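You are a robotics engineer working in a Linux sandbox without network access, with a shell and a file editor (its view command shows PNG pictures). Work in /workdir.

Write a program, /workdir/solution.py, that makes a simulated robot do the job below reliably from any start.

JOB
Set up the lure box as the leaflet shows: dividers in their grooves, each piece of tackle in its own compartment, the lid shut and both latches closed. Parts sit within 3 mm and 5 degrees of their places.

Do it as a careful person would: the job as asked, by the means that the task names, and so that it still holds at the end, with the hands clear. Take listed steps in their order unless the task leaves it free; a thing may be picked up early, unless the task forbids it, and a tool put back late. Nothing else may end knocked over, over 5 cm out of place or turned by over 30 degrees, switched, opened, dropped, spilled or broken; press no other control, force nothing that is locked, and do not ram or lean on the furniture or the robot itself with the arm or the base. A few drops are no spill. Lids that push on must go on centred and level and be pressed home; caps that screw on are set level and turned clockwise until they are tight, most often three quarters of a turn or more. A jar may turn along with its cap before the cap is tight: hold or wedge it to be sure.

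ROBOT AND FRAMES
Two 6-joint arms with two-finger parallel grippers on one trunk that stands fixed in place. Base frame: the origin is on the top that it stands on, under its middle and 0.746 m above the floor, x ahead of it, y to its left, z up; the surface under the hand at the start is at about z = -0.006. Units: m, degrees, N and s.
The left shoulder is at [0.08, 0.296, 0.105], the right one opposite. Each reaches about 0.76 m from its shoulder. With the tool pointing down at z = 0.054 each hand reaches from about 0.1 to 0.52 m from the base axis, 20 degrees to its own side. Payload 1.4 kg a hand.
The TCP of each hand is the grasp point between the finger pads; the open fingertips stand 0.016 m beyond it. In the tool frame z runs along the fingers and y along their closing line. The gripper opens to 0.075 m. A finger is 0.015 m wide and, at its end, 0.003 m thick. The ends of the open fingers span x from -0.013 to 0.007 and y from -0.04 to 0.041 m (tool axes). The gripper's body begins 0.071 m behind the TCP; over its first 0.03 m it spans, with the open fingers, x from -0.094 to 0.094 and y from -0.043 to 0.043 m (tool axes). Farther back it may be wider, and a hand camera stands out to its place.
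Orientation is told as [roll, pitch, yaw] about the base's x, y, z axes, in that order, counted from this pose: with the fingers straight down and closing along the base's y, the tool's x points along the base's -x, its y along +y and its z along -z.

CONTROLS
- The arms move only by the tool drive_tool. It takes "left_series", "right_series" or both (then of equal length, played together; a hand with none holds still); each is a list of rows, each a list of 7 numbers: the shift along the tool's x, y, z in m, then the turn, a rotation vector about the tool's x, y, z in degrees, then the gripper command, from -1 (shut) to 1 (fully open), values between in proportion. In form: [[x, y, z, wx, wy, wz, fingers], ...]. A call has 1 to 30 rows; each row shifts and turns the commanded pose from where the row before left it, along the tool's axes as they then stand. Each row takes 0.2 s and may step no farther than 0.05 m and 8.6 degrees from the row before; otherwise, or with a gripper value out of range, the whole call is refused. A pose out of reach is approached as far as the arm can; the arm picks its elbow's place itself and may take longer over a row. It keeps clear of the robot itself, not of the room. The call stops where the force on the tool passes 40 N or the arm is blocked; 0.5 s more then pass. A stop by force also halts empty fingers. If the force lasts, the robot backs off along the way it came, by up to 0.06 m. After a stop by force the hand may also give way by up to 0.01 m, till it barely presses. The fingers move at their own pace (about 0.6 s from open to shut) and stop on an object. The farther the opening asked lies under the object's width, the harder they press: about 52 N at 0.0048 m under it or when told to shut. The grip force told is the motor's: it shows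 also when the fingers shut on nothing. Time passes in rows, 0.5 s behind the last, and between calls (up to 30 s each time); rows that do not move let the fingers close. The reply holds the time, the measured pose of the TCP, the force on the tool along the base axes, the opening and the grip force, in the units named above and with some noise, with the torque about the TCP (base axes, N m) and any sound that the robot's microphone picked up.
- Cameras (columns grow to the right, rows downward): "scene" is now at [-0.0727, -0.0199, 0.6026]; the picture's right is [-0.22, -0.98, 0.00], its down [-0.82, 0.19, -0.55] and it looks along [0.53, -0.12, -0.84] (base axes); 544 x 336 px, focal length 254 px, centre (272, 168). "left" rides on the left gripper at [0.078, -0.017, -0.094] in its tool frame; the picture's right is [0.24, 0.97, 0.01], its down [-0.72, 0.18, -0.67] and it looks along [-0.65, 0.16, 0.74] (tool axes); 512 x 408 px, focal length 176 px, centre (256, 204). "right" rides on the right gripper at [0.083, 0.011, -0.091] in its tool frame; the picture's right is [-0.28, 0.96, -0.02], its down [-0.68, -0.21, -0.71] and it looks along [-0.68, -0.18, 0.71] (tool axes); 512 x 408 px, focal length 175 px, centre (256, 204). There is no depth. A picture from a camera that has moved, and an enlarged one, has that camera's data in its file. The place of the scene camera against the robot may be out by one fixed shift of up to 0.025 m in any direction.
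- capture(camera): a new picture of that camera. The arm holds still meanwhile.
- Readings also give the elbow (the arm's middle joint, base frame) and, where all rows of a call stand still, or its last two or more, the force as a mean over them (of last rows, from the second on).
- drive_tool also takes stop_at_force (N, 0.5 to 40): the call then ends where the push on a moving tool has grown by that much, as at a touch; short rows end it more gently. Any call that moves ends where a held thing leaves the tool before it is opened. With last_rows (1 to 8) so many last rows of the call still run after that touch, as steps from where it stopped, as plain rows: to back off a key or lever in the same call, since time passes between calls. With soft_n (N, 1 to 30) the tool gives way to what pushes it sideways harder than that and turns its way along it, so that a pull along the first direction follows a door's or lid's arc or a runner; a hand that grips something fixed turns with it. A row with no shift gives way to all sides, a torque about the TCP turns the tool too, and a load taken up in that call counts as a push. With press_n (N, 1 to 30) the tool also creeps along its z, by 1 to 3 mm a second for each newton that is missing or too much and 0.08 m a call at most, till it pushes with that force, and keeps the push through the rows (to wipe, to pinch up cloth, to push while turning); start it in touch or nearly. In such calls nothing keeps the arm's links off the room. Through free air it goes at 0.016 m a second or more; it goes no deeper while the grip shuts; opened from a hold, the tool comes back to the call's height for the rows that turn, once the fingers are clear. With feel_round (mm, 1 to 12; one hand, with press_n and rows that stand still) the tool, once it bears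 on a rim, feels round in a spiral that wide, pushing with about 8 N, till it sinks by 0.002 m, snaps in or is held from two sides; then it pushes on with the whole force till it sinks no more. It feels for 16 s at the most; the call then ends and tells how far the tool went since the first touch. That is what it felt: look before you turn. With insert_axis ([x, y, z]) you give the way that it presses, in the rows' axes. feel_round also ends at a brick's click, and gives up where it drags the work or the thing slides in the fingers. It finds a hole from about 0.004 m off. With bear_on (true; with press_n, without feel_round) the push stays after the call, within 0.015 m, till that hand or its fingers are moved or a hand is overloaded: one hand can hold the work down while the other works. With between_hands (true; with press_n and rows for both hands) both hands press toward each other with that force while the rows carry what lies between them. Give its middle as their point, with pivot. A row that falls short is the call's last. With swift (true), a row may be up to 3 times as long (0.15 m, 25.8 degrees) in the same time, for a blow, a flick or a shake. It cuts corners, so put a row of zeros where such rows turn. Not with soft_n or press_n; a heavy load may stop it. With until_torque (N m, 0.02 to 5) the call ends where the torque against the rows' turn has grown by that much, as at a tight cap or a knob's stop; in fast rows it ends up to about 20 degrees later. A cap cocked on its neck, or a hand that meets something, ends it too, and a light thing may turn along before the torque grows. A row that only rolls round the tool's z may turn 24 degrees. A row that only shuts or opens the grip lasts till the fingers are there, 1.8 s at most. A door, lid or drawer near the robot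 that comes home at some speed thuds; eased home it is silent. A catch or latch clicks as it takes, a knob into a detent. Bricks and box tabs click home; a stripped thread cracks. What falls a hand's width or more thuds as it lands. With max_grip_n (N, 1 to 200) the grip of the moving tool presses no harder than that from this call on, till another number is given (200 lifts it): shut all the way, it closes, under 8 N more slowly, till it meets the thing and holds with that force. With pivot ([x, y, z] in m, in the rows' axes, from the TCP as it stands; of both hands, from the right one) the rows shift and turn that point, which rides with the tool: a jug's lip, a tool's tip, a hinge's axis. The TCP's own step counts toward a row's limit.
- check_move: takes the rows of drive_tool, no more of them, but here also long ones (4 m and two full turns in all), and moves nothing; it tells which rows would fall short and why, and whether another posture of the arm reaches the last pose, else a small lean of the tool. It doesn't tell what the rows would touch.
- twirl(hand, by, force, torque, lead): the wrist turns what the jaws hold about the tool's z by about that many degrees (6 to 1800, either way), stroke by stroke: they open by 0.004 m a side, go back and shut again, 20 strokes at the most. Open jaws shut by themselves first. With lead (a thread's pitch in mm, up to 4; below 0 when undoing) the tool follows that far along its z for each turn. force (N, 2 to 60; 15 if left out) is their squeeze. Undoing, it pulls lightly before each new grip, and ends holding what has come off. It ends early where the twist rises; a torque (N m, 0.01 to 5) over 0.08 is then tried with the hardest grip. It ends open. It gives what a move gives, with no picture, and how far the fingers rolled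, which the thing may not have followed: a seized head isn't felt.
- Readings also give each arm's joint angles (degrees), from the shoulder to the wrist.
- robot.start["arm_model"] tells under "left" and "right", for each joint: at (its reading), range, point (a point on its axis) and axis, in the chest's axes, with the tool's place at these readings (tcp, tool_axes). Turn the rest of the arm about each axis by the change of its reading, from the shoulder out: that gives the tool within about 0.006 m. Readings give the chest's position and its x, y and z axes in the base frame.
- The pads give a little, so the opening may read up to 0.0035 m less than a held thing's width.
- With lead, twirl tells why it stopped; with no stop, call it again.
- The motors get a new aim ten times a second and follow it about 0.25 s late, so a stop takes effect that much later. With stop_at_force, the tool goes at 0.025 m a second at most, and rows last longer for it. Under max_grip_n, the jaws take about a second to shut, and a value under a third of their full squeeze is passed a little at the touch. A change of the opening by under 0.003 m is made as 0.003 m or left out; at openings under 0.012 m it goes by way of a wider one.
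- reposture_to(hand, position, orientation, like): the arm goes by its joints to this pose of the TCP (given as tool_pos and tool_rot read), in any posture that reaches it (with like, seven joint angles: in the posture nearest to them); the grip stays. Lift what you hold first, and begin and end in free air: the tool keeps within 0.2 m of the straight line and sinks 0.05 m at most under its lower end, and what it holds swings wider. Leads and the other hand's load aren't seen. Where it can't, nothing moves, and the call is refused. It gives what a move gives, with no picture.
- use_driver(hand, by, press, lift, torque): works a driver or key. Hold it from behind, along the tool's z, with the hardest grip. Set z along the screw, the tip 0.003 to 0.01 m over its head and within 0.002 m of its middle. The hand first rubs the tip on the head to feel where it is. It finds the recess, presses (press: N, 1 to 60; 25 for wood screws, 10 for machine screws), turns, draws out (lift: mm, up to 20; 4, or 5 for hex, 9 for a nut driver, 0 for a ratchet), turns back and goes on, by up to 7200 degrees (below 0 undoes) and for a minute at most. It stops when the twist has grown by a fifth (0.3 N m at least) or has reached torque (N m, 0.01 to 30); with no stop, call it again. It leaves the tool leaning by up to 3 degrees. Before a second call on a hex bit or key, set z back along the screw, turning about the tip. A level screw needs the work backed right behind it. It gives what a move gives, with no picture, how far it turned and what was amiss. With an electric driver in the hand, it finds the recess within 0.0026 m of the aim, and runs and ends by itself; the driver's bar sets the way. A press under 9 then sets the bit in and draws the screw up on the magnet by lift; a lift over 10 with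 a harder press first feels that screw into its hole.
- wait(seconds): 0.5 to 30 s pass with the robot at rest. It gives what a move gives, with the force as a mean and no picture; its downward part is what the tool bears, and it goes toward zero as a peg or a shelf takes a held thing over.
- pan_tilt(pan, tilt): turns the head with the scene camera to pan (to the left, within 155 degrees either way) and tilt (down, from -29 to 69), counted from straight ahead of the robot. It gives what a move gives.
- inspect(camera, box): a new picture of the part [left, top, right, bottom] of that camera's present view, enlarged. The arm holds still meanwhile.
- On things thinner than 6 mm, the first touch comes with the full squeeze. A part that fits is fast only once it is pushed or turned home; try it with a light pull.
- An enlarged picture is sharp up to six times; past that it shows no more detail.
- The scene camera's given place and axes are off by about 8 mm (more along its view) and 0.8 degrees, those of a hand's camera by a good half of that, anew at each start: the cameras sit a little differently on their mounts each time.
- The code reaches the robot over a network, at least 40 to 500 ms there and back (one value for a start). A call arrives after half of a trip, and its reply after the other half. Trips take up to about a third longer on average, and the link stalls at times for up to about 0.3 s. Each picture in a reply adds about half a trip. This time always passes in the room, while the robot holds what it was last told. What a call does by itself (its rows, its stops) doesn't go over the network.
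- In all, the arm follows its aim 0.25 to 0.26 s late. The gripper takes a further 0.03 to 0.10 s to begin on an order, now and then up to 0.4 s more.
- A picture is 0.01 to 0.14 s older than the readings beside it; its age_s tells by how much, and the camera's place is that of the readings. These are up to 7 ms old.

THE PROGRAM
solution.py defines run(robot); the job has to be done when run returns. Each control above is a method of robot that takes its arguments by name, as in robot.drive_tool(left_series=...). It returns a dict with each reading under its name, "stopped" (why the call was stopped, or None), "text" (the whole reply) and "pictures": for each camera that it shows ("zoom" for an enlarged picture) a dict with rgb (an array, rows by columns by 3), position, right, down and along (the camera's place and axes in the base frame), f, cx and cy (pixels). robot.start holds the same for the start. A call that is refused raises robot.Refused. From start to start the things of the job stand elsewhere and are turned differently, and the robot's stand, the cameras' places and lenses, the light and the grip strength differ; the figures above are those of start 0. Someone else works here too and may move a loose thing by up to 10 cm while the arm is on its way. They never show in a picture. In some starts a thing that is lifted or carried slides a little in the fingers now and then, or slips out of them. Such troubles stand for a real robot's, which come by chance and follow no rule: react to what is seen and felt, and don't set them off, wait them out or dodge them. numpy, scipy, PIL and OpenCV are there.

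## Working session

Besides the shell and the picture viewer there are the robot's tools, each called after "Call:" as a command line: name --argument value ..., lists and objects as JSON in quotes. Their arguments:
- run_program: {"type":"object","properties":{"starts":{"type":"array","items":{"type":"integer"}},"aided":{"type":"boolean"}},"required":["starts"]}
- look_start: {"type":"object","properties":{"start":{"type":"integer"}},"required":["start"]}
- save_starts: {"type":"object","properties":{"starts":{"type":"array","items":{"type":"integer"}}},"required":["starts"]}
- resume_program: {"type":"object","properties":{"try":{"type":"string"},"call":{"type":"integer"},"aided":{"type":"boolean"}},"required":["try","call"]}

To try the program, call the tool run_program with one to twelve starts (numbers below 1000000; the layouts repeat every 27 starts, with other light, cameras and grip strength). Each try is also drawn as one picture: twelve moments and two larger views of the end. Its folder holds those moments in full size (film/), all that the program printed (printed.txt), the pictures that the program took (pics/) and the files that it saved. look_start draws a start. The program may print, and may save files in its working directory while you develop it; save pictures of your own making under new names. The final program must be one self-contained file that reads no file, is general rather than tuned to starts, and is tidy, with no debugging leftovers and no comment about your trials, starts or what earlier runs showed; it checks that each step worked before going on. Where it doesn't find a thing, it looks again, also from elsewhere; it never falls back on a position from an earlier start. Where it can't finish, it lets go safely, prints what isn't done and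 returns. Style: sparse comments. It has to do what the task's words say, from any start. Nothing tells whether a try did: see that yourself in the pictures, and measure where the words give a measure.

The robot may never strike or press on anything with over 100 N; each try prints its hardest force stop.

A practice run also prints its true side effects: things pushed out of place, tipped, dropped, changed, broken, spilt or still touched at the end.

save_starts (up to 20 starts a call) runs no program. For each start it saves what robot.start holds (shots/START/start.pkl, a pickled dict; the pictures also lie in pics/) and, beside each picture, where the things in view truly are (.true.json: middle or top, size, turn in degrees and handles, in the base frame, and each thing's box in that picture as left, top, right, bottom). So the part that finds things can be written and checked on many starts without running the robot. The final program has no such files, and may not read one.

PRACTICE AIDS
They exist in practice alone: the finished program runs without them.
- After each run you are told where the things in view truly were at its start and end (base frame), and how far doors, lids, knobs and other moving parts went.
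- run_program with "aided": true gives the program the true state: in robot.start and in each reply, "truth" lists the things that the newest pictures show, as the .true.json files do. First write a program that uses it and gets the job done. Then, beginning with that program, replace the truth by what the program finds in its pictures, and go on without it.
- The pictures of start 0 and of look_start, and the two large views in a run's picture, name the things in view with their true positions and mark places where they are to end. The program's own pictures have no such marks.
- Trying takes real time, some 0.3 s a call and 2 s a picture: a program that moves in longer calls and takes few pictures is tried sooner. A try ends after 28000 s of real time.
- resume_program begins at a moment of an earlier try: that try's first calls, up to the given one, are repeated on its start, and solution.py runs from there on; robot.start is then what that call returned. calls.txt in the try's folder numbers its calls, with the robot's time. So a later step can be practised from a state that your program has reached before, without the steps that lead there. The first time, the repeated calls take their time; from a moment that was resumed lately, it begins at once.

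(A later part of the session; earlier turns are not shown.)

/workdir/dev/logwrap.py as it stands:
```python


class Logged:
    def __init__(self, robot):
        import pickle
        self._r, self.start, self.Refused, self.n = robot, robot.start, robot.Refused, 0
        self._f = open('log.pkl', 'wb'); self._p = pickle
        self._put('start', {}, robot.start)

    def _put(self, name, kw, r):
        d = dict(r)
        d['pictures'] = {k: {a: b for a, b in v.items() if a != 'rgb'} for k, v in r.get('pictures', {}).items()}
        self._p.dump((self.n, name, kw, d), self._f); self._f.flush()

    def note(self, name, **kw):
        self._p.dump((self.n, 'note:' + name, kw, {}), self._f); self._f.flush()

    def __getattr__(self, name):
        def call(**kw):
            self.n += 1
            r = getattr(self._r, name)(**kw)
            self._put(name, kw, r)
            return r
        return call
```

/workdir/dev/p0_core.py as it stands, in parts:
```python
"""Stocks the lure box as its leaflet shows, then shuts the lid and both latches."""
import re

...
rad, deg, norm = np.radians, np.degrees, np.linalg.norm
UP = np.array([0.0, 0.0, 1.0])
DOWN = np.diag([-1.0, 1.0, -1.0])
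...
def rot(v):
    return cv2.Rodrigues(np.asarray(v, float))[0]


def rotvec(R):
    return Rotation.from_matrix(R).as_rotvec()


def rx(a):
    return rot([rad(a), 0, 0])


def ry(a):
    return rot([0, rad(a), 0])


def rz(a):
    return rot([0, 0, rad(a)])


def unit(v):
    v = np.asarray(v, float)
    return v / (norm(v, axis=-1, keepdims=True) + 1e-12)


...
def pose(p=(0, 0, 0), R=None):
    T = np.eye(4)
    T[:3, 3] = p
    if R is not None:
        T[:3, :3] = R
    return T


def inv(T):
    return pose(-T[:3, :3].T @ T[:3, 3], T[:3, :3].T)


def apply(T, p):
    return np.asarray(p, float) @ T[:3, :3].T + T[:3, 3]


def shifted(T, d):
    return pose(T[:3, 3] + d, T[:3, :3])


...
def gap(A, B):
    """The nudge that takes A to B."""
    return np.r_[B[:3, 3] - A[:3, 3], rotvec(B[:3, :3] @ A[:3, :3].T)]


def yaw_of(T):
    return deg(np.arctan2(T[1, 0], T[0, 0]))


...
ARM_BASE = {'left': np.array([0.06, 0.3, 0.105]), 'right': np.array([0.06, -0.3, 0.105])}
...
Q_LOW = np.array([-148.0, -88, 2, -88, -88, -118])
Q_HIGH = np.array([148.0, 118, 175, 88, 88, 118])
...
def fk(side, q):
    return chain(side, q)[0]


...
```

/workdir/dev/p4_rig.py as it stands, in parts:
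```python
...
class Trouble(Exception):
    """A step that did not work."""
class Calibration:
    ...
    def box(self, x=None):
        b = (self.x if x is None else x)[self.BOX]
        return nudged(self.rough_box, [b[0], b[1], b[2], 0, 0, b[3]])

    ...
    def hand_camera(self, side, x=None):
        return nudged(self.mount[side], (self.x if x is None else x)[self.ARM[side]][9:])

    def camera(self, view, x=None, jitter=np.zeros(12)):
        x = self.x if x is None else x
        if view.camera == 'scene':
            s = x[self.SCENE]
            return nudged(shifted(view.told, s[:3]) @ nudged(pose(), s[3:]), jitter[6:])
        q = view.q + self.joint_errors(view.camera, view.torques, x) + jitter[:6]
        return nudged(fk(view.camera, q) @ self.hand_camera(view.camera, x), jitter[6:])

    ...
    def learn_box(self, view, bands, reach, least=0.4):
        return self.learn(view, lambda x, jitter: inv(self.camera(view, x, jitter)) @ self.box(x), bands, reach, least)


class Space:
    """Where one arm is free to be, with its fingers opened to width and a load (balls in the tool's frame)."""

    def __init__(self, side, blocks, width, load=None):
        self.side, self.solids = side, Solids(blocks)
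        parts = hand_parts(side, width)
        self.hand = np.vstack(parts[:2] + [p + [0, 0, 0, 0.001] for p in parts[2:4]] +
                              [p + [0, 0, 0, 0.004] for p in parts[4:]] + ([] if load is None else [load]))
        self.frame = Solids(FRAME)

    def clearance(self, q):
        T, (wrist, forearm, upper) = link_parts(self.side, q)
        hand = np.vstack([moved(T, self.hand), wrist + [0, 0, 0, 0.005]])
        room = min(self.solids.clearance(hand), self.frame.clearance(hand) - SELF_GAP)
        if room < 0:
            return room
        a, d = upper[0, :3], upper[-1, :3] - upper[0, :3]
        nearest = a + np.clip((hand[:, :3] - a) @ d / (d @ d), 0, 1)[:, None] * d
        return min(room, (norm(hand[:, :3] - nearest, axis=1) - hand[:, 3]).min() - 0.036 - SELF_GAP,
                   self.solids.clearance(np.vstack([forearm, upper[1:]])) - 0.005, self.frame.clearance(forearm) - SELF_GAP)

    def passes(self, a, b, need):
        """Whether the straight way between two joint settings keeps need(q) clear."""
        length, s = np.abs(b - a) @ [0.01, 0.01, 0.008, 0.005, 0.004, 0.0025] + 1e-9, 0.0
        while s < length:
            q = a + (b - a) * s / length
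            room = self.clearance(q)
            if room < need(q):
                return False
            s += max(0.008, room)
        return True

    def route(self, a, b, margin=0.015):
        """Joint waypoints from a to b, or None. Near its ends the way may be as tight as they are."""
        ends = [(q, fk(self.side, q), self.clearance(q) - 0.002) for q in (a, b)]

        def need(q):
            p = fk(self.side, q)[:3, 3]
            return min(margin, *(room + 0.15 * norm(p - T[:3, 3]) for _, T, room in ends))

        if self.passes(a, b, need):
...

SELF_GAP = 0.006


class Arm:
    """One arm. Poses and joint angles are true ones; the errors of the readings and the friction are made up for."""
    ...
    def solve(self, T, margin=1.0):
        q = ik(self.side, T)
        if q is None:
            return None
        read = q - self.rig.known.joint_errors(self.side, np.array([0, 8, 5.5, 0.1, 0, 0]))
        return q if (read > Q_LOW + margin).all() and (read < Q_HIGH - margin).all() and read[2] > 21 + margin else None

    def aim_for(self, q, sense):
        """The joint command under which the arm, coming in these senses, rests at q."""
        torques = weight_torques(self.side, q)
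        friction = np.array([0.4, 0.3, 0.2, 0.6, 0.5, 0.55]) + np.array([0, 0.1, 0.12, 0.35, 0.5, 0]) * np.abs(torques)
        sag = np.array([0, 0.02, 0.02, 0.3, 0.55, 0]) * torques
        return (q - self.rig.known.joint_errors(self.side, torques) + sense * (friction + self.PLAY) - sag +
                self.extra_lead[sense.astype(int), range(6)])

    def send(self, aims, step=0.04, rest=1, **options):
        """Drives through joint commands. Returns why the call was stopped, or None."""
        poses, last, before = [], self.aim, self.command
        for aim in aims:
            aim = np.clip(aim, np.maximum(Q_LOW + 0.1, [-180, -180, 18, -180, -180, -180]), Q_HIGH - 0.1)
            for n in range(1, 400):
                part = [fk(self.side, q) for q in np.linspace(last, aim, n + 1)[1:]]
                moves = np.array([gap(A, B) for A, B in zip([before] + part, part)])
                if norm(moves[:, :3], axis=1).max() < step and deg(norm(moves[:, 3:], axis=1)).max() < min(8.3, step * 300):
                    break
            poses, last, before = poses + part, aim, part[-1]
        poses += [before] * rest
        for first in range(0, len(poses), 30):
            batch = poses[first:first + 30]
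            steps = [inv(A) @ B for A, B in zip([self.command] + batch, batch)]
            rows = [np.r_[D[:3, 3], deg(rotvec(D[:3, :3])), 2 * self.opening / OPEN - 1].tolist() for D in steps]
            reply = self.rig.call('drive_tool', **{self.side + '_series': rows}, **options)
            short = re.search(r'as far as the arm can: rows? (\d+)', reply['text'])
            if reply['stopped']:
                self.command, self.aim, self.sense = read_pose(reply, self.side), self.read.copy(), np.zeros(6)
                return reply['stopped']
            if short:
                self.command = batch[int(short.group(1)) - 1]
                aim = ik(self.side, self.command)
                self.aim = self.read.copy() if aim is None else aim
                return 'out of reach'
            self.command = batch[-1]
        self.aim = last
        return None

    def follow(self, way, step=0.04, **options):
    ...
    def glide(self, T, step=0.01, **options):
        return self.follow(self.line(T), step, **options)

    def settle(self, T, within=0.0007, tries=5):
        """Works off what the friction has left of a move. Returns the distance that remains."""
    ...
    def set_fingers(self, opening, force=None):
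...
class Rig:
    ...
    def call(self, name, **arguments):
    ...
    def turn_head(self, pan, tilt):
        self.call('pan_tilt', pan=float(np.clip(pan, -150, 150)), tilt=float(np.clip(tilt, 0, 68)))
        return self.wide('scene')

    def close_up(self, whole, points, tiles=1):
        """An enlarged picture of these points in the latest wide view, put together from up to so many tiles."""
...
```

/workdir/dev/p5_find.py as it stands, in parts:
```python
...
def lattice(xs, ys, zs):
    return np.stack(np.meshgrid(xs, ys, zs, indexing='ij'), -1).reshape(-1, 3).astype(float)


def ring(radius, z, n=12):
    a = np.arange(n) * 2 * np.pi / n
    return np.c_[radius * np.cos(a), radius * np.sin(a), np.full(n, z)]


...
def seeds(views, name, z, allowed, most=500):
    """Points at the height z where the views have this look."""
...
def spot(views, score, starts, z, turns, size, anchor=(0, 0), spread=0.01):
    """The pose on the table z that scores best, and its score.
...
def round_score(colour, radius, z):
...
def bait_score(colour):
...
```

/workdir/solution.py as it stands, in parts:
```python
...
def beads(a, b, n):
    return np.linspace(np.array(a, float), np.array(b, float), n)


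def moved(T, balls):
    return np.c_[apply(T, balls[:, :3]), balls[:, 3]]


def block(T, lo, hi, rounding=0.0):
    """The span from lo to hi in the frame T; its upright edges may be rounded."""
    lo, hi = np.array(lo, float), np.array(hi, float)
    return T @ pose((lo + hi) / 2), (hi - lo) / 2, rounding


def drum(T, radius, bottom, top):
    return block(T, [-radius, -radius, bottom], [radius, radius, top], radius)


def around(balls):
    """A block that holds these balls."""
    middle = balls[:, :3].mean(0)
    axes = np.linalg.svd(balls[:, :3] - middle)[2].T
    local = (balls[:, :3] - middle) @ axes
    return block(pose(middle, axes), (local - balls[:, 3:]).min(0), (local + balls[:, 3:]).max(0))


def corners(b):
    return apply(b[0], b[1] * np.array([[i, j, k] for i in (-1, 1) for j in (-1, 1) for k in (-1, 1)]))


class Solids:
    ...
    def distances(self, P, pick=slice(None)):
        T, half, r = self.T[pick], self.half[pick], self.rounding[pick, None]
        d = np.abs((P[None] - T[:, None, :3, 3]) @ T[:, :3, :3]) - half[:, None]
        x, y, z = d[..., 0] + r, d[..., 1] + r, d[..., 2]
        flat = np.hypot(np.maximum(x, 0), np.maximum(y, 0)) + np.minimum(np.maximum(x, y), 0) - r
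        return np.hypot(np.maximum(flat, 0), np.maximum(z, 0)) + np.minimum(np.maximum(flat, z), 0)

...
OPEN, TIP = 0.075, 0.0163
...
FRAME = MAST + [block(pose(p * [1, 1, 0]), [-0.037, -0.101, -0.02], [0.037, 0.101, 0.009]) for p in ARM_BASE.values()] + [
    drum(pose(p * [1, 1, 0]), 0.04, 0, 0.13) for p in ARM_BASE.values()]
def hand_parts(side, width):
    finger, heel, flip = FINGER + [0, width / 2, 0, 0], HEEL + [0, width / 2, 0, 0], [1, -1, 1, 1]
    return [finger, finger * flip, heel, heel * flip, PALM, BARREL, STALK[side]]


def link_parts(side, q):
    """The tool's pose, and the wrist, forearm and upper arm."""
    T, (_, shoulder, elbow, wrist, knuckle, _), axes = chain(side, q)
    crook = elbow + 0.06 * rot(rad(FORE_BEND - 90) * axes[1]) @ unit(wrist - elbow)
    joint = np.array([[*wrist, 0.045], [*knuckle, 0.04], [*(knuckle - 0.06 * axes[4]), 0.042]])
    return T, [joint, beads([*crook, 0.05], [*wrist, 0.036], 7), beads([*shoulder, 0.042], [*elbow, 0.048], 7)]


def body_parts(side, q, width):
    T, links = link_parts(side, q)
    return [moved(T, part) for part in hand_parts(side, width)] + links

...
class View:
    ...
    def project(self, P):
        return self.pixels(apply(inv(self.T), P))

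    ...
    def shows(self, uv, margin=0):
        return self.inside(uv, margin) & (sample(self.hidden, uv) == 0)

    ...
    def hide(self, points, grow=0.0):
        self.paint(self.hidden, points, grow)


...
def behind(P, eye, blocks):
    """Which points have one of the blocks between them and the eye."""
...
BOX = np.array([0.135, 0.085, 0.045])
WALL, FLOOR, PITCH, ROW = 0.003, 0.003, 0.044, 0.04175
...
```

```bash
cd /workdir && python3 - <<'E'
s=open('dev/p4_rig.py').read()
a=s.index("class Space:"); b=s.index("    def passes(")
s=s[:a]+'''class Space:
    """Where one arm is free to be, with its fingers opened to width and a load (balls in the tool's frame).

    Fingers and load may come nearer to the table, at the height floor, by dip.
    """

    frame = Solids(FRAME)

    def __init__(self, side, blocks, floor, width, load=None, dip=0.0):
        self.side, self.solids = side, Solids(blocks)
        parts = hand_parts(side, width)
        tips = np.vstack(parts[:2] + ([] if load is None else [load]))
        self.hand = np.vstack([tips] + parts[2:4] + [p + [0, 0, 0, 0.002] for p in parts[4:]])
        self.floor = floor - dip * (np.arange(len(self.hand) + 3) < len(tips))

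    def gaps(self, q):
        """The least distances to the room and to the robot itself."""
        T, (wrist, forearm, upper) = link_parts(self.side, q)
        hand = np.vstack([moved(T, self.hand), wrist + [0, 0, 0, 0.005]])
        room = min((hand[:, 2] - hand[:, 3] - self.floor).min(), self.solids.clearance(hand))
        if room < -0.003:
            return room, 0.0
        a, d = upper[0, :3], upper[-1, :3] - upper[0, :3]
        nearest = a + np.clip((hand[:, :3] - a) @ d / (d @ d), 0, 1)[:, None] * d
        return (min(room, self.solids.clearance(np.vstack([forearm, upper[1:]])) - 0.005),
                min((norm(hand[:, :3] - nearest, axis=1) - hand[:, 3]).min() - 0.038, self.frame.clearance(hand),
                    self.frame.clearance(forearm)))

    def clearance(self, q):
        room, own = self.gaps(q)
        return min(room, own - 0.004)

'''+s[b:]
s=s.replace("SELF_GAP = 0.006\n\n\n","").replace("margin=0.015","margin=0.02")
a=s.index("    def send("); b=s.index("            reply = self.rig.call('drive_tool'")
s=s[:a]+'''    def rows(self, poses):
        steps = [inv(A) @ B for A, B in zip([self.command] + poses, poses)]
        return [np.r_[D[:3, 3], deg(rotvec(D[:3, :3])), 2 * self.opening / OPEN - 1].tolist() for D in steps]

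    def allows(self, way):
        """Whether the robot's own guard lets the arm go through these joint settings."""
        poses = [fk(self.side, self.aim_for(b, np.sign(b - a))) for a, b in zip([self.q] + way, way)]
        return 'fall short' not in self.rig.call('check_move', **{self.side + '_series': self.rows(poses[-30:])})['text']

    def send(self, aims, step=0.04, rest=1, **options):
        """Drives through joint commands. Returns why the call was stopped, or None."""
        poses, last, before = [], self.aim, self.command
        for aim in aims:
            aim = np.clip(aim, np.maximum(Q_LOW + 0.1, [-180, -180, 18, -180, -180, -180]), Q_HIGH - 0.1)
            for n in range(1, 400):
                part = [fk(self.side, q) for q in np.linspace(last, aim, n + 1)[1:]]
                moves = np.array([gap(A, B) for A, B in zip([before] + part, part)])
                if norm(moves[:, :3], axis=1).max() < step and deg(norm(moves[:, 3:], axis=1)).max() < min(8.3, step * 300):
                    break
            poses, last, before = poses + part, aim, part[-1]
        poses += [before] * rest
        for first in range(0, len(poses), 30):
            batch = poses[first:first + 30]
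            rows = self.rows(batch)
'''+s[b:]
open('dev/p4_rig.py','w').write(s)
E
cat > dev/p6_scene.py <<'E'

# ---------------------------------------------------------------- the things of the job

LID, LID_OPEN, LATCH_OPEN, LATCHES = 0.172, 130.0, 70.0, (-0.075, 0.075)
GROOVES = [(k * PITCH, -ROW) for k in (-2, -1, 0, 1)] + [(k * PITCH, ROW) for k in (-1, 1)]
BAIT_PROFILE = np.array([[-31, -29, -25, -18, -10, -3, 5, 13, 21, 28, 31], [1.5, 4, 6.5, 8.5, 9.4, 9.5, 9, 7.8, 5.8, 3.3, 1.2],
                         [2, 5, 7.3, 8.6, 9, 9, 8.9, 8.5, 7.9, 6.8, 3]]).T / 1000


def lid_frame(B, angle):
    return B @ pose([0, 0.087, BOX[2]], rx(-angle))


def latch_frame(B, x, angle):
    return B @ pose([x, -0.088, 0.022], rx(angle))


class Divider:
    width, grip, squeeze, slack, yaws, alike = 0.003, 0.032, 200, 0.014, (90, 270), True

    def __init__(self, slot):
        self.name, self.slot, self.shift, self.T, self.place, self.stowed = 'divider', slot, 0.0, None, None, False
        self.balls = np.c_[lattice([0], np.linspace(-0.036, 0.036, 7), [0.003, 0.02, 0.036]), np.full(21, 0.003)]

    def solid(self, T):
        return block(T, DIVIDER * [-1, -1, 0], DIVIDER)


class Tackle:
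    squeeze, slack = 15, 0.012

    def __init__(self, name, colour, x, y):
        self.name, self.colour, self.place, self.T, self.stowed = name, colour, pose([x, y, FLOOR]), None, False


class Round(Tackle):
    yaws, turns, alike = range(0, 360, 15), 1, True

    def __init__(self, name, colour, x, radius, height, grip, hull):
        super().__init__(name, colour, x, -ROW)
        self.width, self.height, self.grip, self.hull = 2 * radius, height, grip, hull
        self.balls = np.vstack([np.c_[ring(radius - 0.008, z, 8), np.full(8, 0.008)] for z in (0.008, height - 0.008)])
        self.mark, self.anchor, self.level = colour, (0, 0), hull[:, 2].mean()
        self.score = round_score(colour, 0.92 * hull[:, 0].max(), self.level)

    def solid(self, T):
        return drum(T, self.width / 2, 0, self.height)


class Bait(Tackle):
    width, height, grip, level, yaws, turns, alike = 0.019, 0.018, 0.01, 0.01, (0, 180), 16, False
    hull = np.vstack([np.c_[np.full(16, x), ring(1, 0, 16)[:, :2] * [wide, high] + [0, 0.009]] for x, wide, high in BAIT_PROFILE])
    balls = beads([-0.028, 0, 0.009, 0.009], [0.026, 0, 0.009, 0.009], 5)

    def __init__(self, colour, x):
        super().__init__(colour + ' crankbait', colour, x + 0.0022, ROW + 0.0005)
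        self.mark, self.anchor = ('red', (-0.024, 0)) if colour == 'white' else (colour, (0, 0))
        self.score = bait_score(colour)

    def solid(self, T):
        return block(T, [-0.037, -0.013, 0], [0.035, 0.01, self.height], 0.008)


def tackle_list():
    """The tackle in the leaflet's order."""
    dome = np.vstack([ring(0.0155 * np.cos(a), 0.015 + 0.0155 * np.sin(a), 32) for a in rad(np.arange(0, 90, 11))])
    cap = np.vstack([ring(0.016, z, 32) for z in (0.0205, 0.0277)])
    return [Round('red bobber', 'red', -0.1105, 0.0155, 0.034, 0.015, dome),
            Round('split shot tub', 'blue', -0.066, 0.016, 0.028, 0.019, cap),
            Round('yellow bobber', 'yellow', -0.022, 0.0155, 0.034, 0.015, dome),
            Round('swivel tub', 'purple', 0.022, 0.016, 0.028, 0.019, cap),
            Round('leader spool', 'pink', 0.0885, 0.028, 0.018, 0.01, ring(0.0215, 0.018, 32)),
            Bait('orange', -2 * PITCH), Bait('blue', 0), Bait('white', 2 * PITCH)]


class Scene:
    """Where everything is."""

    def __init__(self, rig):
        self.rig, self.tackle, self.dividers = rig, tackle_list(), [Divider(x) for x in SLOTS]
        self.lid, self.latches, self.rack = LID_OPEN, {x: LATCH_OPEN for x in LATCHES}, None
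        self.furniture, self.clutter, self.free_spots = [], [], np.zeros((0, 3))

    @property
    def B(self):
        return self.rig.known.box()

    @property
    def z(self):
        return self.B[2, 3]

    def where(self, thing):
        return self.B @ thing.place if thing.stowed else thing.T

    def shell(self):
        B, (x, y, z) = self.B, BOX
        return ([block(B, [-x, c - WALL / 2, 0], [x, c + WALL / 2, z]) for c in (WALL / 2 - y, 0, y - WALL / 2)] +
                [block(B, [c - WALL / 2, -y, 0], [c + WALL / 2, y, z]) for c in (WALL / 2 - x, x - WALL / 2)])

    def blocks(self, skip=()):
        B = self.B
        out = self.furniture + self.clutter + self.shell()
        out += [block(B, [k * PITCH - 0.0036, a, 0], [k * PITCH + 0.0036, b, 0.043]) for k in range(-2, 3)
                for a, b in ((-0.085, -0.079), (-0.0045, 0.0045), (0.079, 0.085))]
        if 'lid' not in skip:
            out += [block(lid_frame(B, self.lid), [-x, -y, -0.001], [x, 0, 0.005]) for x, y in ((BOX[0], LID), (0.03, 0.184))]
        out += [block(latch_frame(B, x, angle), [-0.018, -0.008, -0.003], [0.018, 0.007, 0.031])
                for x, angle in self.latches.items() if x not in skip]
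        if self.rack is not None and 'rack' not in skip:
            out.append(block(self.rack, RACK * [-1, -1, 0], RACK))
        return out + [t.solid(self.where(t)) for t in self.dividers + self.tackle if t not in skip and self.where(t) is not None]

    def space(self, arm, width, load=None, skip=(), dip=0.0):
        others = [around(part) for a in self.rig.arms.values() if a is not arm for part in body_parts(a.side, a.q, a.width)]
        return Space(arm.side, self.blocks(skip) + others, self.z, width, load, dip)

    def set_rack(self, T):
        self.rack = T
        for d in self.dividers:
            if d.slot is not None:
                d.T = T @ pose([d.slot, d.shift, SLOT_FLOOR])

    def find_box(self, views):
        starts = seeds(views, 'green', self.z + 0.025, lambda P: norm(P[:, :2] - [0.25, 0], axis=1) < 0.9, 150)
        T, score = spot(views, box_score, starts, self.z, 16, 0.13, spread=0.02)
        return T if score > 0.75 else None

    def find_furniture(self, views):
        def near(P):
            return norm(P - self.B[:3, 3], axis=1) < 0.75

        self.furniture = []
        wall, score = spot(views, wall_score, seeds(views, 'olive', self.z, near, 200), self.z, 24, 0.5, spread=0.03)
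        if score > 0.1 and (apply(inv(wall), [self.B[:3, 3], *ARM_BASE.values()])[:, 1] < -0.05).all():
            self.furniture.append(block(wall, [-2, 0, -1], [2, 1, 2]))
        starts = seeds(views, 'busy', self.z + 0.044, lambda P: near(P) & self.open_to(P), 900)
        leaflet, score = spot(views, leaflet_score, starts, self.z, 18, 0.2, (-0.106, 0.026), 0.015)
        if score > 0.55:
            wide, high = LEAFLET_SIZE
            self.furniture += [block(leaflet @ LEAFLET, [-wide - 0.005, -0.003, 0], [wide + 0.005, 0.01, high + 0.005]),
                               block(leaflet, [-wide, 0.09, 0], [wide, 0.2, 0.15])]
        return score > 0.55

    def open_to(self, P, margin=0.0):
        return Solids(self.furniture + FRAME).distances(P).min(0) > margin

    def mask(self, view, also=()):
        """A copy of the view with the box, the furniture and these solids hidden."""
        view = copy.copy(view)
        view.hidden = view.hidden.copy()
        latches = [block(latch_frame(self.B, x, a), [-0.02, -0.009, -0.004], [0.02, 0.008, 0.033]) for x, a in self.latches.items()]
        for solid in self.furniture + latches + [block(self.B, BOX * [-1, -1, 0], BOX)] + list(also):
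            view.hide(corners(solid))
        return view

    def find_rack(self, views, centre, reach):
        views = [self.mask(view) for view in views]
        starts = seeds(views, 'slats', self.z + 0.03, lambda P: norm(P - centre, axis=1) < reach, 600)
        rough, score = spot(views, rack_score, starts, self.z, 12, 0.1, spread=0.015)
        if rough is None:
            return None, 0.0
        starts = apply(rough, lattice(np.linspace(-0.03, 0.03, 21), [-0.01, 0, 0.01], [0]))
        return spot(views, slots_score, starts, self.z, 60, 0.08, spread=0.003)

    def find_tackle(self, thing, views, centre, reach):
        """Looks for one piece of tackle on the table; the others that are known are left out."""
        others = [t.solid(t.T) for t in self.tackle if t is not thing and t.T is not None and not t.stowed and t.mark == thing.mark]
        views = [self.mask(view, others) for view in views]
        starts = seeds(views, thing.mark, self.z + thing.level, lambda P: norm(P - centre, axis=1) < reach)
        return spot(views, thing.score, starts, self.z, thing.turns, 0.03, thing.anchor, 0.004)
E
sed -i 's/^import re$/import copy\nimport re/' dev/p0_core.py
cat > dev/p7_job.py <<'E'

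# ---------------------------------------------------------------- the job

PAD = np.array([-0.002, 0.0, 0.009])


class Job:
    def __init__(self, robot):
        self.rig = Rig(robot)
        self.scene, self.known, self.arms = Scene(self.rig), self.rig.known, self.rig.arms
        self.parked = {'right': np.array([-125.0, 0, 65, 75, 0, 0]), 'left': np.array([self.arms['left'].q[0], -15, 70, 70, 0, 0])}
        self.calibrated = set()

    # moving about

    def go(self, arm, q, load=None, skip=(), step=0.04):
        way = self.scene.space(arm, max(arm.width, arm.opening), load, skip).route(arm.q, q)
        if way is None:
            raise Trouble('no free way for the %s arm' % arm.side)
        stopped = arm.follow(way[1:], step)
        if stopped:
            raise Trouble('the %s arm was stopped: %s' % (arm.side, stopped))

    def raise_arms(self):
        for arm in self.arms.values():
            T, turn = arm.T, rz(arm.q[0])
            lifts = [arm.solve(pose(T[:3, 3] + 0.05 * UP, turn @ ry(-a) @ turn.T @ T[:3, :3])) for a in (0, 10, 20, 30)]
            arm.follow([q for q in lifts if q is not None][:1] + [np.r_[arm.q[0], -15, 70, 70, 0, 0], self.parked[arm.side]])

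    # looking about

    def face(self, point, turn=0.0, tilt=58.0):
        return self.rig.turn_head(deg(np.arctan2(point[1], point[0] + 0.16)) + turn, tilt)

    def survey(self):
        scene, views, rough = self.scene, [], None
        for pan in (-15, -55, 25, -95, 65):
            views.append(self.rig.turn_head(pan, 52))
            rough = scene.find_box(views)
            if rough is not None:
                break
        else:
            raise Trouble('the lure box is not to be seen')
        views = [self.face(rough[:3, 3], turn, tilt) for turn, tilt in ((45, 55), (0, 35), (0, 58))]
        again = scene.find_box(views[-1:])
        self.known.rough_box = rough if again is None else again
        near = self.rig.close_up(views[-1], corners(block(scene.B, -1.2 * BOX * [1, 1, 0], 1.2 * BOX)))
        print('box', self.known.learn_box(near, box_bands, 0.015, 0.3))
        for view in views:
            view.T = self.known.camera(view)
        print('leaflet', scene.find_furniture(views), len(scene.furniture))
        self.overview = self.rig.close_up(views[-1], ring(0.5, 0) + scene.B[:3, 3], 9)

    def calibrate(self, arm):
        """Looks at the box from many sides, which tells the errors of the arm's joints and of its camera."""
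        rng, B, space = np.random.default_rng(0), self.scene.B, self.scene.space(arm, OPEN)
        view, mount = self.rig.view(arm.side, self.rig.lenses[arm.side]), self.known.hand_camera(arm.side)
        view.hidden[:] = 0
        for part in body_parts(arm.side, arm.q, arm.width)[:6]:
            view.hide(part)
        outline, options, done = corners(block(B, -1.1 * BOX * [1, 1, 0], 1.1 * BOX)), [], []
        lid = [block(lid_frame(B, self.scene.lid), [-BOX[0], -LID, 0], [BOX[0], 0, 0.004])]
        for _ in range(6000):
            eye = apply(B, rng.uniform([-0.27, -0.24, 0.15], [0.27, 0.2, 0.32]))
            R = rot(rng.normal(size=3) * [0.45, 0.45, 0]) @ rz(rng.uniform(0, 360)) @ DOWN
            view.T = pose(eye, R @ mount[:3, :3])
            if R[2, 2] < -0.55 and view.shows(view.project(outline), 5).sum() >= 7 and not behind(B[None, :3, 3], eye, lid)[0]:
                q = arm.solve(view.T @ inv(mount), 5)
                if q is not None and space.clearance(q) > 0.035:
                    options.append(q)
                    if len(options) == 60:
                        break
        while options and len(done) < 8:
            spread = [min([norm((q - d) * [1, 1.5, 1.5, 1, 1, 0.4]) for d in done] or [-norm(q - arm.q)]) for q in options]
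            q = options.pop(int(np.argmax(spread)))
            self.go(arm, q)
            view = self.rig.wide(arm.side)
            view = self.rig.close_up(view, outline if done else 1.25 * outline - 0.25 * B[:3, 3])
            quality = self.known.learn_box(view, box_bands, (0.025, 0.015, 0.012, 0.008)[min(len(done), 3)])
            print('cal', q.round(), round(quality, 2))
            if quality > 0.4:
                done.append(q)
        if len(done) < 4:
            raise Trouble('the %s hand gets no good view of the box' % arm.side)
        self.calibrated.add(arm.side)

    # grasps

    def holds(self, thing, T, arm, tilts, leans=(0,), boxed=False):
        """Ways to hold the thing at T, as {(tilt, lean, yaw): (merit, tool pose, way out)}."""
        opening = min(OPEN, thing.width + (0.006 if boxed else thing.slack))
        space, found = self.scene.space(arm, opening, skip=[thing], dip=0.02), {}
        fingers = np.vstack(hand_parts(arm.side, opening)[:2])
        for tilt, lean, yaw in itertools.product(tilts, leans, thing.yaws):
            R = rz(yaw) @ rx(lean) @ DOWN @ ry(tilt)
            low = ((fingers[:, :3] - PAD) @ R[2] - fingers[:, 3]).min()
            G = T @ pose(max(thing.grip, 0.0025 - low) * UP - R @ PAD, R)
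            q = arm.solve(G, 2)
            room, own = (-1, -1) if q is None else space.gaps(q)
            if min(room, own) < -0.001:
                continue
            for out in [0.05 * UP] if boxed else [0.035 * UP, 0.03 * unit(UP - 2 * G[:3, 2]) + 0.005 * UP]:
                above = arm.solve(shifted(G, out), 2)
                if above is not None:
                    room2, own2 = np.minimum((room, own), space.gaps(above))
                    limit = min(np.minimum(np.array([q, above]) - Q_LOW - [0, 0, 19, 0, 0, 0], Q_HIGH - [q, above]).min(), 9)
                    merit = min(room2, 0.012, own2 / 2 + 0.001, 0.0015 * limit) * 1000 + 0.2 * limit - 0.03 * abs(tilt) - 0.1 * abs(lean)
                    if min(room2, own2) > -0.001 and merit > found.get((tilt, lean, yaw), [-np.inf])[0] + 0.5:
                        found[tilt, lean, yaw] = merit, G, out
        return found
E
sed -i 's/^import re$/import itertools\nimport re/' dev/p0_core.py
cat > dev/r8.py <<'E'

def run(robot):
    np.set_printoptions(suppress=True,linewidth=200,precision=3)
    robot = Logged(robot); job=Job(robot); rig=job.rig; R=rig.arms['right']; sc=job.scene
    import contextlib,io
    with open('out.txt','w') as f, contextlib.redirect_stdout(f):
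      try:
        job.raise_arms(); job.survey(); job.calibrate(R); v=job.overview; v.T=job.known.camera(v)
        robot.note('calibrated',x=job.known.x,cov=job.known.cov,rough=job.known.rough_box)
        for t in sc.tackle: t.T,a=sc.find_tackle(t,[v],sc.B[:3,3],0.75); print(t.name,a)
        T,a=sc.find_rack([v],sc.B[:3,3],0.6); sc.set_rack(T); print('rack',T[:3,3],yaw_of(T),a)
        for g in GROOVES[:2]:
            place=pose([*g,FLOOR]); best=None; tilts=range(-40,31,10)
            for d in sc.dividers:
                if d.stowed: continue
                P=job.holds(d,sc.B@place,R,tilts,boxed=True)
                for k,a in job.holds(d,d.T,R,tilts).items():
                    for k2,b in P.items():
                        if k[:2]==k2[:2] and (best is None or a[0]+b[0]>best[0]): best=(a[0]+b[0],k,k2,d,a,b)
            print(best[:3]); _,_,_,d,(_,G,out),(_,P,up)=best
            R.opening=0.017; job.go(R,R.solve(shifted(G,out))); w=rig.wide('right'); rig.close_up(w,corners(block(T,-RACK*[1.1,2,0],RACK*[1.1,2,3])),2)
            R.glide(G); R.settle(G); R.set_fingers(0,200); print('w',R.width); R.glide(shifted(G,out)); d.T=None; d.slot=None
            job.go(R,R.solve(shifted(P,up)),moved(inv(P)@sc.B@place,d.balls)); print('settle',R.settle(shifted(P,up)))
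            w=rig.wide('right'); rig.close_up(w,corners(block(sc.B,-BOX*[1,1,0],BOX)),2); rig.close_up(w,corners(block(shifted(sc.B@place,up),[-.01,-.055,-.01],[.01,.055,.045])))
            for h in (.043,.036,.025,.01,0,-.005,-.01):
                s=R.glide(shifted(P,h*UP),.004); print(h,s,(gap(P,R.T)[:3]@sc.B[:3,:3]*1e3).round(1),rig.reply['right_wrist_force'],rig.sounds)
                if gap(P,R.T)[2]>h+.012: break
            R.set_fingers(.012); R.glide(shifted(P,.035*UP)); w=rig.wide('right'); rig.close_up(w,corners(block(sc.B@place,[-.03,-.055,0],[.03,.055,.045]))); d.stowed=True; d.place=place
      except Exception:
        import traceback; traceback.print_exc()
    rig.turn_head(120,0); rig.wide('left')
E
cat dev/p[0-9]_*.py dev/logwrap.py dev/r8.py > solution.py; time python3 dev/fake.py 0; cat /tmp/out.txt | tail -5
```

```text
cal [  4. -33. 140.  50. -41.  21.] 0.0
cal [ 11.  -1.  97.  73.  -9. -29.] 0.08
cal [ 65.  12.  84.  83.  21. -54.] 0.0
cal [  53.  -42.  142.   50.   22. -103.] 0.0
cal [  40.  -38.  137.   39.   16. -100.] 0.17Traceback (most recent call last):
  File "/workdir/solution.py", line 1431, in run
    job.raise_arms(); job.survey(); job.calibrate(R); v=job.overview; v.T=job.known.camera(v)
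                                    ~~~~~~~~~~~~~^^^
  File "/workdir/solution.py", line 1373, in calibrate
    raise Trouble('the %s hand gets no good view of the box' % arm.side)
s.Trouble: the right hand gets no good view of the box

real	0m10.444s
user	0m10.119s
sys	0m0.716s
```

Call:
run_program --starts '[108,114,119,113]' --aided true

```text
start 108: the program ran to its end; ended at 141 s after 108 calls; force stops 0; side effects: none; picture: runs/021_start108/film.png
truly, at the start (base frame, m): lure box middle [0.358, -0.045, 0.013], turned 4.0 degrees; divider middle [0.463, -0.333, 0.016], turned -30.0 degrees; divider middle [0.492, -0.35, 0.016], turned -30.0 degrees; divider middle [0.522, -0.367, 0.016], turned -30.0 degrees; divider middle [0.551, -0.384, 0.016], turned -30.0 degrees; divider middle [0.581, -0.401, 0.016], turned -30.0 degrees; divider middle [0.621, -0.397, 0.016], turned -29.0 degrees; round bobber middle [0.33, -0.441, 0.008], turned -35.0 degrees; split shot tub middle [0.531, -0.217, 0.005], turned -176.0 degrees; round bobber middle [0.707, -0.245, 0.008], turned 85.0 degrees; swivel tub middle [0.627, -0.259, 0.005], turned 138.0 degrees; leader spool middle [0.226, -0.245, 0.0], turned -155.0 degrees; small crankbait middle [0.168, 0.064, 0.0], turned -3.0 degrees; small crankbait middle [0.096, 0.1, 0.0], turned -145.0 degrees; small crankbait middle [0.101, -0.046, 0.0], turned 1.0 degrees; lure box lid middle [0.348, 0.102, 0.102], turned to 130.0 degrees (shut 0.0, open 130.0)
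truly, at the end (base frame, m): lure box middle [0.358, -0.045, 0.013], turned 4.0 degrees; round bobber middle [0.707, -0.245, 0.008], turned 85.0 degrees; small crankbait middle [0.168, 0.064, 0.0], turned -3.0 degrees; small crankbait middle [0.096, 0.1, 0.0], turned -145.0 degrees; small crankbait middle [0.101, -0.046, 0.0], turned 1.0 degrees; left lure box latch middle [0.291, -0.153, 0.019], turned to 70.0 degrees (shut 0.0, open 70.0); right lure box latch middle [0.441, -0.141, 0.019], turned to 70.0 degrees (shut 0.0, open 70.0); lure box lid middle [0.348, 0.102, 0.102], turned to 130.0 degrees (shut 0.0, open 130.0)
truly, parts that move: lure box lid turns from 0 (shut) to 130 (open) degrees: 130 at the start, 130 to 130 on the way, 130 at the end; left lure box latch turns from 0 (shut) to 70 (open) degrees: 70 at the start, 70 to 70 on the way, 70 at the end; right lure box latch turns from 0 (shut) to 70 (open) degrees: 70 at the start, 70 to 70 on the way, 70 at the end

start 114: the program ran to its end; ended at 117 s after 66 calls; force stops 0; side effects: none; picture: runs/021_start114/film.png
truly, at the start (base frame, m): lure box middle [0.347, -0.108, 0.018], turned -54.0 degrees; divider middle [0.31, -0.347, 0.021], turned -42.0 degrees; divider middle [0.342, -0.362, 0.021], turned -43.0 degrees; divider middle [0.369, -0.384, 0.021], turned -42.0 degrees; divider middle [0.386, -0.415, 0.021], turned -42.0 degrees; divider middle [0.412, -0.438, 0.021], turned -42.0 degrees; divider middle [0.437, -0.461, 0.021], turned -42.0 degrees; split shot tub middle [0.268, -0.313, 0.009], turned -9.0 degrees; round bobber middle [0.491, -0.284, 0.012], turned -109.0 degrees; swivel tub middle [0.584, -0.21, 0.009], turned -110.0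 degrees; leader spool middle [0.203, -0.239, 0.004], turned -19.0 degrees; small crankbait middle [0.181, -0.008, 0.004], turned -124.0 degrees; small crankbait middle [0.11, 0.08, 0.004], turned -49.0 degrees; small crankbait middle [0.161, 0.169, 0.004], turned 133.0 degrees; right lure box latch middle [0.307, -0.228, 0.023], turned to 70.0 degrees (shut 0.0, open 70.0); divider block middle [0.373, -0.403, 0.004], turned -42.0 degrees
truly, at the end (base frame, m): lure box lid middle [0.466, -0.022, 0.106], turned to 130.0 degrees (shut 0.0, open 130.0)
truly, parts that move: right lure box latch turns from 0 (shut) to 70 (open) degrees: 70 at the start, 70 to 70 on the way, 70 at the end; lure box lid turns from 0 (shut) to 130 (open) degrees: 130 at the start, 130 to 130 on the way, 130 at the end; left lure box latch turns from 0 (shut) to 70 (open) degrees: 70 at the start, 70 to 70 on the way, 70 at the end
Traceback (most recent call last):
  File "solution.py", line 1446, in run
    job.go(R,R.solve(shifted(P,up)),moved(inv(P)@sc.B@place,d.balls)); print('settle',R.settle(shifted(P,up)))
    ~~~~~~^^^^^^^^^^^^^^^^^^^^^^^^^^^^^^^^^^^^^^^^^^^^^^^^^^^^^^^^^^^
  File "solution.py", line 1311, in go
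    raise Trouble('the %s arm was stopped: %s' % (arm.side, stopped))
<run_path>.Trouble: the right arm was stopped: out of reach

start 119: the program ran to its end; ended at 153 s after 111 calls; force stops 0; side effects: none; picture: runs/021_start119/film.png
truly, at the start (base frame, m): lure box middle [0.436, -0.202, 0.018], turned -4.0 degrees; divider middle [0.316, -0.39, 0.021], turned -133.0 degrees; divider middle [0.293, -0.415, 0.021], turned -133.0 degrees; divider middle [0.27, -0.44, 0.021], turned -133.0 degrees; divider middle [0.246, -0.464, 0.021], turned -133.0 degrees; divider middle [0.223, -0.489, 0.021], turned -133.0 degrees; divider middle [0.2, -0.514, 0.021], turned -133.0 degrees; round bobber middle [0.192, -0.647, 0.013], turned -99.0 degrees; split shot tub middle [0.129, -0.4, 0.01], turned 152.0 degrees; round bobber middle [0.195, -0.082, 0.013], turned 99.0 degrees; swivel tub middle [0.339, -0.47, 0.01], turned -171.0 degrees; leader spool middle [0.427, -0.427, 0.005], turned 111.0 degrees; small crankbait middle [0.39, -0.025, 0.005], turned 112.0 degrees; small crankbait middle [0.318, 0.001, 0.005], turned -76.0 degrees; small crankbait middle [0.278, 0.074, 0.005], turned -115.0 degrees; lead weight middle [0.388, 0.344, 0.007], turned -108.0 degrees
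truly, at the end (base frame, m): lure box middle [0.436, -0.202, 0.018], turned -4.0 degrees; round bobber middle [0.195, -0.082, 0.013], turned 99.0 degrees; small crankbait middle [0.278, 0.074, 0.005], turned -115.0 degrees; left lure box latch middle [0.354, -0.298, 0.024], turned to 70.0 degrees (shut 0.0, open 70.0); right lure box latch middle [0.503, -0.309, 0.024], turned to 70.0 degrees (shut 0.0, open 70.0); lure box lid middle [0.447, -0.055, 0.107], turned to 130.0 degrees (shut 0.0, open 130.0); diving lip middle [0.316, 0.233, 0.014], turned -93.0 degrees; slotted block middle [0.359, 0.274, 0.005], turned -70.0 degrees; lure upper shell middle [0.193, 0.351, 0.006], turned -90.0 degrees
truly, parts that move: left lure box latch turns from 0 (shut) to 70 (open) degrees: 70 at the start, 70 to 70 on the way, 70 at the end; right lure box latch turns from 0 (shut) to 70 (open) degrees: 70 at the start, 70 to 70 on the way, 70 at the end; lure box lid turns from 0 (shut) to 130 (open) degrees: 130 at the start, 130 to 130 on the way, 130 at the end

start 113: the program ran to its end; ended at 147 s after 105 calls; force stops 0; side effects: none; picture: runs/021_start113/film.png
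truly, at the start (base frame, m): lure box middle [0.278, 0.109, 0.013], turned 99.0 degrees; divider middle [0.441, -0.135, 0.016], turned -4.0 degrees; divider middle [0.475, -0.137, 0.016], turned -4.0 degrees; divider middle [0.509, -0.14, 0.016], turned -4.0 degrees; divider middle [0.542, -0.142, 0.016], turned -4.0 degrees; divider middle [0.576, -0.145, 0.016], turned -4.0 degrees; divider middle [0.61, -0.148, 0.016], turned -4.0 degrees; round bobber middle [0.717, -0.149, 0.008], turned -128.0 degrees; split shot tub middle [0.428, -0.041, 0.005], turned 84.0 degrees; round bobber middle [0.219, -0.198, 0.008], turned 117.0 degrees; swivel tub middle [0.117, -0.18, 0.005], turned -101.0 degrees; leader spool middle [0.37, -0.236, 0.0], turned 12.0 degrees; small crankbait middle [0.006, 0.134, 0.0], turned -82.0 degrees; small crankbait middle [0.293, -0.129, 0.0], turned -16.0 degrees; small crankbait middle [0.105, -0.105, 0.0], turned 99.0 degrees; right lure box latch middle [0.368, 0.199, 0.019], turned to 70.0 degrees (shut 0.0, open 70.0)
truly, at the end (base frame, m): lure box middle [0.278, 0.109, 0.013], turned 99.0 degrees; divider middle [0.441, -0.135, 0.016], turned -4.0 degrees; divider middle [0.475, -0.137, 0.016], turned -4.0 degrees; divider middle [0.509, -0.14, 0.016], turned -4.0 degrees; divider middle [0.542, -0.142, 0.016], turned -4.0 degrees; divider middle [0.576, -0.145, 0.016], turned -4.0 degrees; divider middle [0.61, -0.148, 0.016], turned -4.0 degrees; round bobber middle [0.717, -0.149, 0.008], turned -128.0 degrees; split shot tub middle [0.428, -0.041, 0.005], turned 84.0 degrees; small crankbait middle [0.293, -0.129, 0.0], turned -16.0 degrees; left lure box latch middle [0.391, 0.051, 0.019], turned to 70.0 degrees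 (shut 0.0, open 70.0); right lure box latch middle [0.368, 0.199, 0.019], turned to 70.0 degrees (shut 0.0, open 70.0); divider block middle [0.525, -0.141, 0.0], turned -4.0 degrees; leaflet middle [0.686, 0.13, 0.123], turned -31.0 degrees
truly, parts that move: right lure box latch turns from 0 (shut) to 70 (open) degrees: 70 at the start, 70 to 70 on the way, 70 at the end; lure box lid turns from 0 (shut) to 130 (open) degrees: 130 at the start, 130 to 130 on the way, 130 at the end; left lure box latch turns from 0 (shut) to 70 (open) degrees: 70 at the start, 70 to 70 on the way, 70 at the end
```

```bash
cd /workdir && for r in runs/021_*; do echo == $r; grep -v '^cal' $r/out.txt | tr '\n' ';' | sed 's/\(\.[0-9][0-9][0-9]\)[0-9]*/\1/g; s/np.float64//g; s/  */ /g'; echo; grep '^cal' $r/out.txt | awk '{printf $NF" "}'; echo; done
```

```text
== runs/021_start108
box 0.674;leaflet True 3;red bobber -1.0;split shot tub -1.0;yellow bobber -1.0;swivel tub -1.0;leader spool -1.0;orange crankbait 0.321;blue crankbait -1.0;white crankbait -1.0;rack [-0.095 -0.386 -0.007] -93.322 0.559;((27.127), (0, 0, 270), (0, 0, 90));w 0.0;settle 0.001;0.043 None [-0.6 -0.2 42.4] [-0.7, 1.1, 1.7] [];0.036 None [-0.7 -0.3 35.6] [-1.4, 1.0, 2.1] [];0.025 None [-0.8 0. 25.1] [-1.1, 0.6, 2.3] [];0.01 None [-0.4 0. 10.1] [-0.7, 1.2, 2.7] [];0 None [-0.6 -0.2 0.4] [-0.8, 0.2, 3.3] [];-0.005 None [-1.1 -0.7 -4.9] [-0.5, 0.7, 3.6] [];-0.01 None [-0.4 -0. -9.7] [-0.9, 0.4, 2.5] [];((25.154), (-20, 0, 270), (-20, 0, 90));w 0.0;settle 0.000;0.043 None [-0.4 0.1 43.3] [0.7, -1.6, 2.7] [];0.036 None [-0.4 0.4 36.2] [0.5, 0.2, 3.7] [];0.025 None [-0.7 -0. 24.7] [-1.0, 0.7, 2.6] [];0.01 None [-0.5 -0.1 9.8] [-1.5, 1.3, 3.4] [];0 None [-0.2 -0.2 0.2] [0.6, -2.0, 2.2] [];-0.005 None [ 0.2 -0.3 -4.9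] [0.7, -0.8, 2.4] [];-0.01 None [-0.3 -0.1 -9.8] [-0.1, -0.8, 2.5] [];
0.56 0.52 0.48 0.61 0.54 0.51 0.56 0.61 
== runs/021_start113
box 0.639;leaflet True 3;red bobber -0.070;split shot tub -1.0;yellow bobber -0.103;swivel tub -1.0;leader spool -1.0;orange crankbait 0.151;blue crankbait -1.0;white crankbait 0.166;rack [ 0.236 -0.412 -0.008] -12.318 0.475;((26.639), (-10, 0, 270), (-10, 0, 270));w 0.0;settle 0.001;0.043 None [ 1.9 0.2 44.3] [6.9, 7.7, 2.5] [];0.036 None [-0.1 -0.2 35.4] [5.7, 8.2, 2.6] [];0.025 None [ 0.1 -0.5 24.7] [0.5, 1.7, 2.4] [];0.01 None [ 0. -0.5 9.9] [-0.1, 0.5, 3.0] [];0 None [-0.3 -0.2 0.2] [-0.5, 0.7, 2.5] [];-0.005 None [ 0.1 -0.7 -4.2] [-0.1, 0.5, 2.5] [];-0.01 None [-0.2 -0.3 -9.2] [0.2, 1.5, 3.9] [];((26.600), (-10, 0, 90), (-10, 0, 270));w 0.0;settle 0.002;0.043 None [ 0.1 -0.5 42.2] [5.4, 9.4, 1.4] [];0.036 None [ 0.4 -1.3 36.7] [6.5, 11.1, 2.8] [];0.025 None [ 0.4 -1.2 24.1] [7.0, 9.4, 1.3] [];0.01 None [0.8 0.1 8.4] [7.1, 8.9, 2.7] [];0 None [ 1.2 0.5 -0.4] [-0.9, -0.5, 3.0] [];-0.005 None [ 0.7 -0.6 -5.4] [6.2, 9.6, 1.2] [];-0.01 None [ 1.4 -1.4 -8.2] [5.4, 6.9, 1.5] [];
0.64 0.52 0.5 0.57 0.57 0.59 0.61 0.62 
== runs/021_start114
box 0.639;leaflet True 3;red bobber -1.0;split shot tub -1.0;yellow bobber 0.048;swivel tub -1.0;leader spool -1.0;orange crankbait 0.253;blue crankbait -1.0;white crankbait -1.0;rack [-0.121 -0.242 -0.004] 142.064 0.560;((22.931), (-40, 0, 90), (-40, 0, 90));w 0.0;
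0.57 0.54 0.53 0.12 0.48 0.55 0.65 0.58 0.52 
== runs/021_start119
box 0.617;leaflet True 3;red bobber -1.0;split shot tub 0.286;yellow bobber 1.0;swivel tub -1.0;leader spool -1.0;orange crankbait 0.713;blue crankbait -1.0;white crankbait -1.0;rack [-0.12 -0.377 -0.002] 87.289 0.771;((25.972), (-10, 0, 90), (-10, 0, 90));w 0.0;settle 0.001;0.043 None [-0.6 0.5 43.5] [0.0, 0.5, 2.7] [];0.036 None [-0.5 0.7 36.7] [0.1, -0.1, 2.5] [];0.025 None [-0.5 0.8 25.1] [0.2, 0.0, 3.7] [];0.01 None [-0.4 0.8 10.6] [-0.2, 2.2, 1.6] [];0 None [-0.3 0.8 0.6] [-0.1, 0.8, 3.1] [];-0.005 None [-1.2 0.5 -3.7] [-0.4, 1.0, 3.2] [];-0.01 None [-0.5 0.6 -8.9] [-1.0, 1.0, 3.1] [];((23.911), (-30, 0, 90), (-30, 0, 90));w 0.0;settle 0.001;0.043 None [ 0.4 0.5 43. ] [0.5, 0.1, 3.0] [];0.036 None [ 1. 0.6 36.5] [0.5, 0.6, 3.5] [];0.025 None [ 0. 0.5 24.5] [-0.4, 1.2, 2.6] [];0.01 None [-0.3 0.4 9.6] [0.4, 1.1, 2.6] [];0 None [-0.9 0.2 -0.5] [0.0, 1.3, 2.9] [];-0.005 None [ 0.3 0.4 -5.4] [0.5, -0.1, 3.1] [];-0.01 None [ 0.1 0.3 -10.9] [1.0, 0.5, 2.0] [];
0.56 0.58 0.49 0.55 0.6 0.59 0.56 0.6 
```

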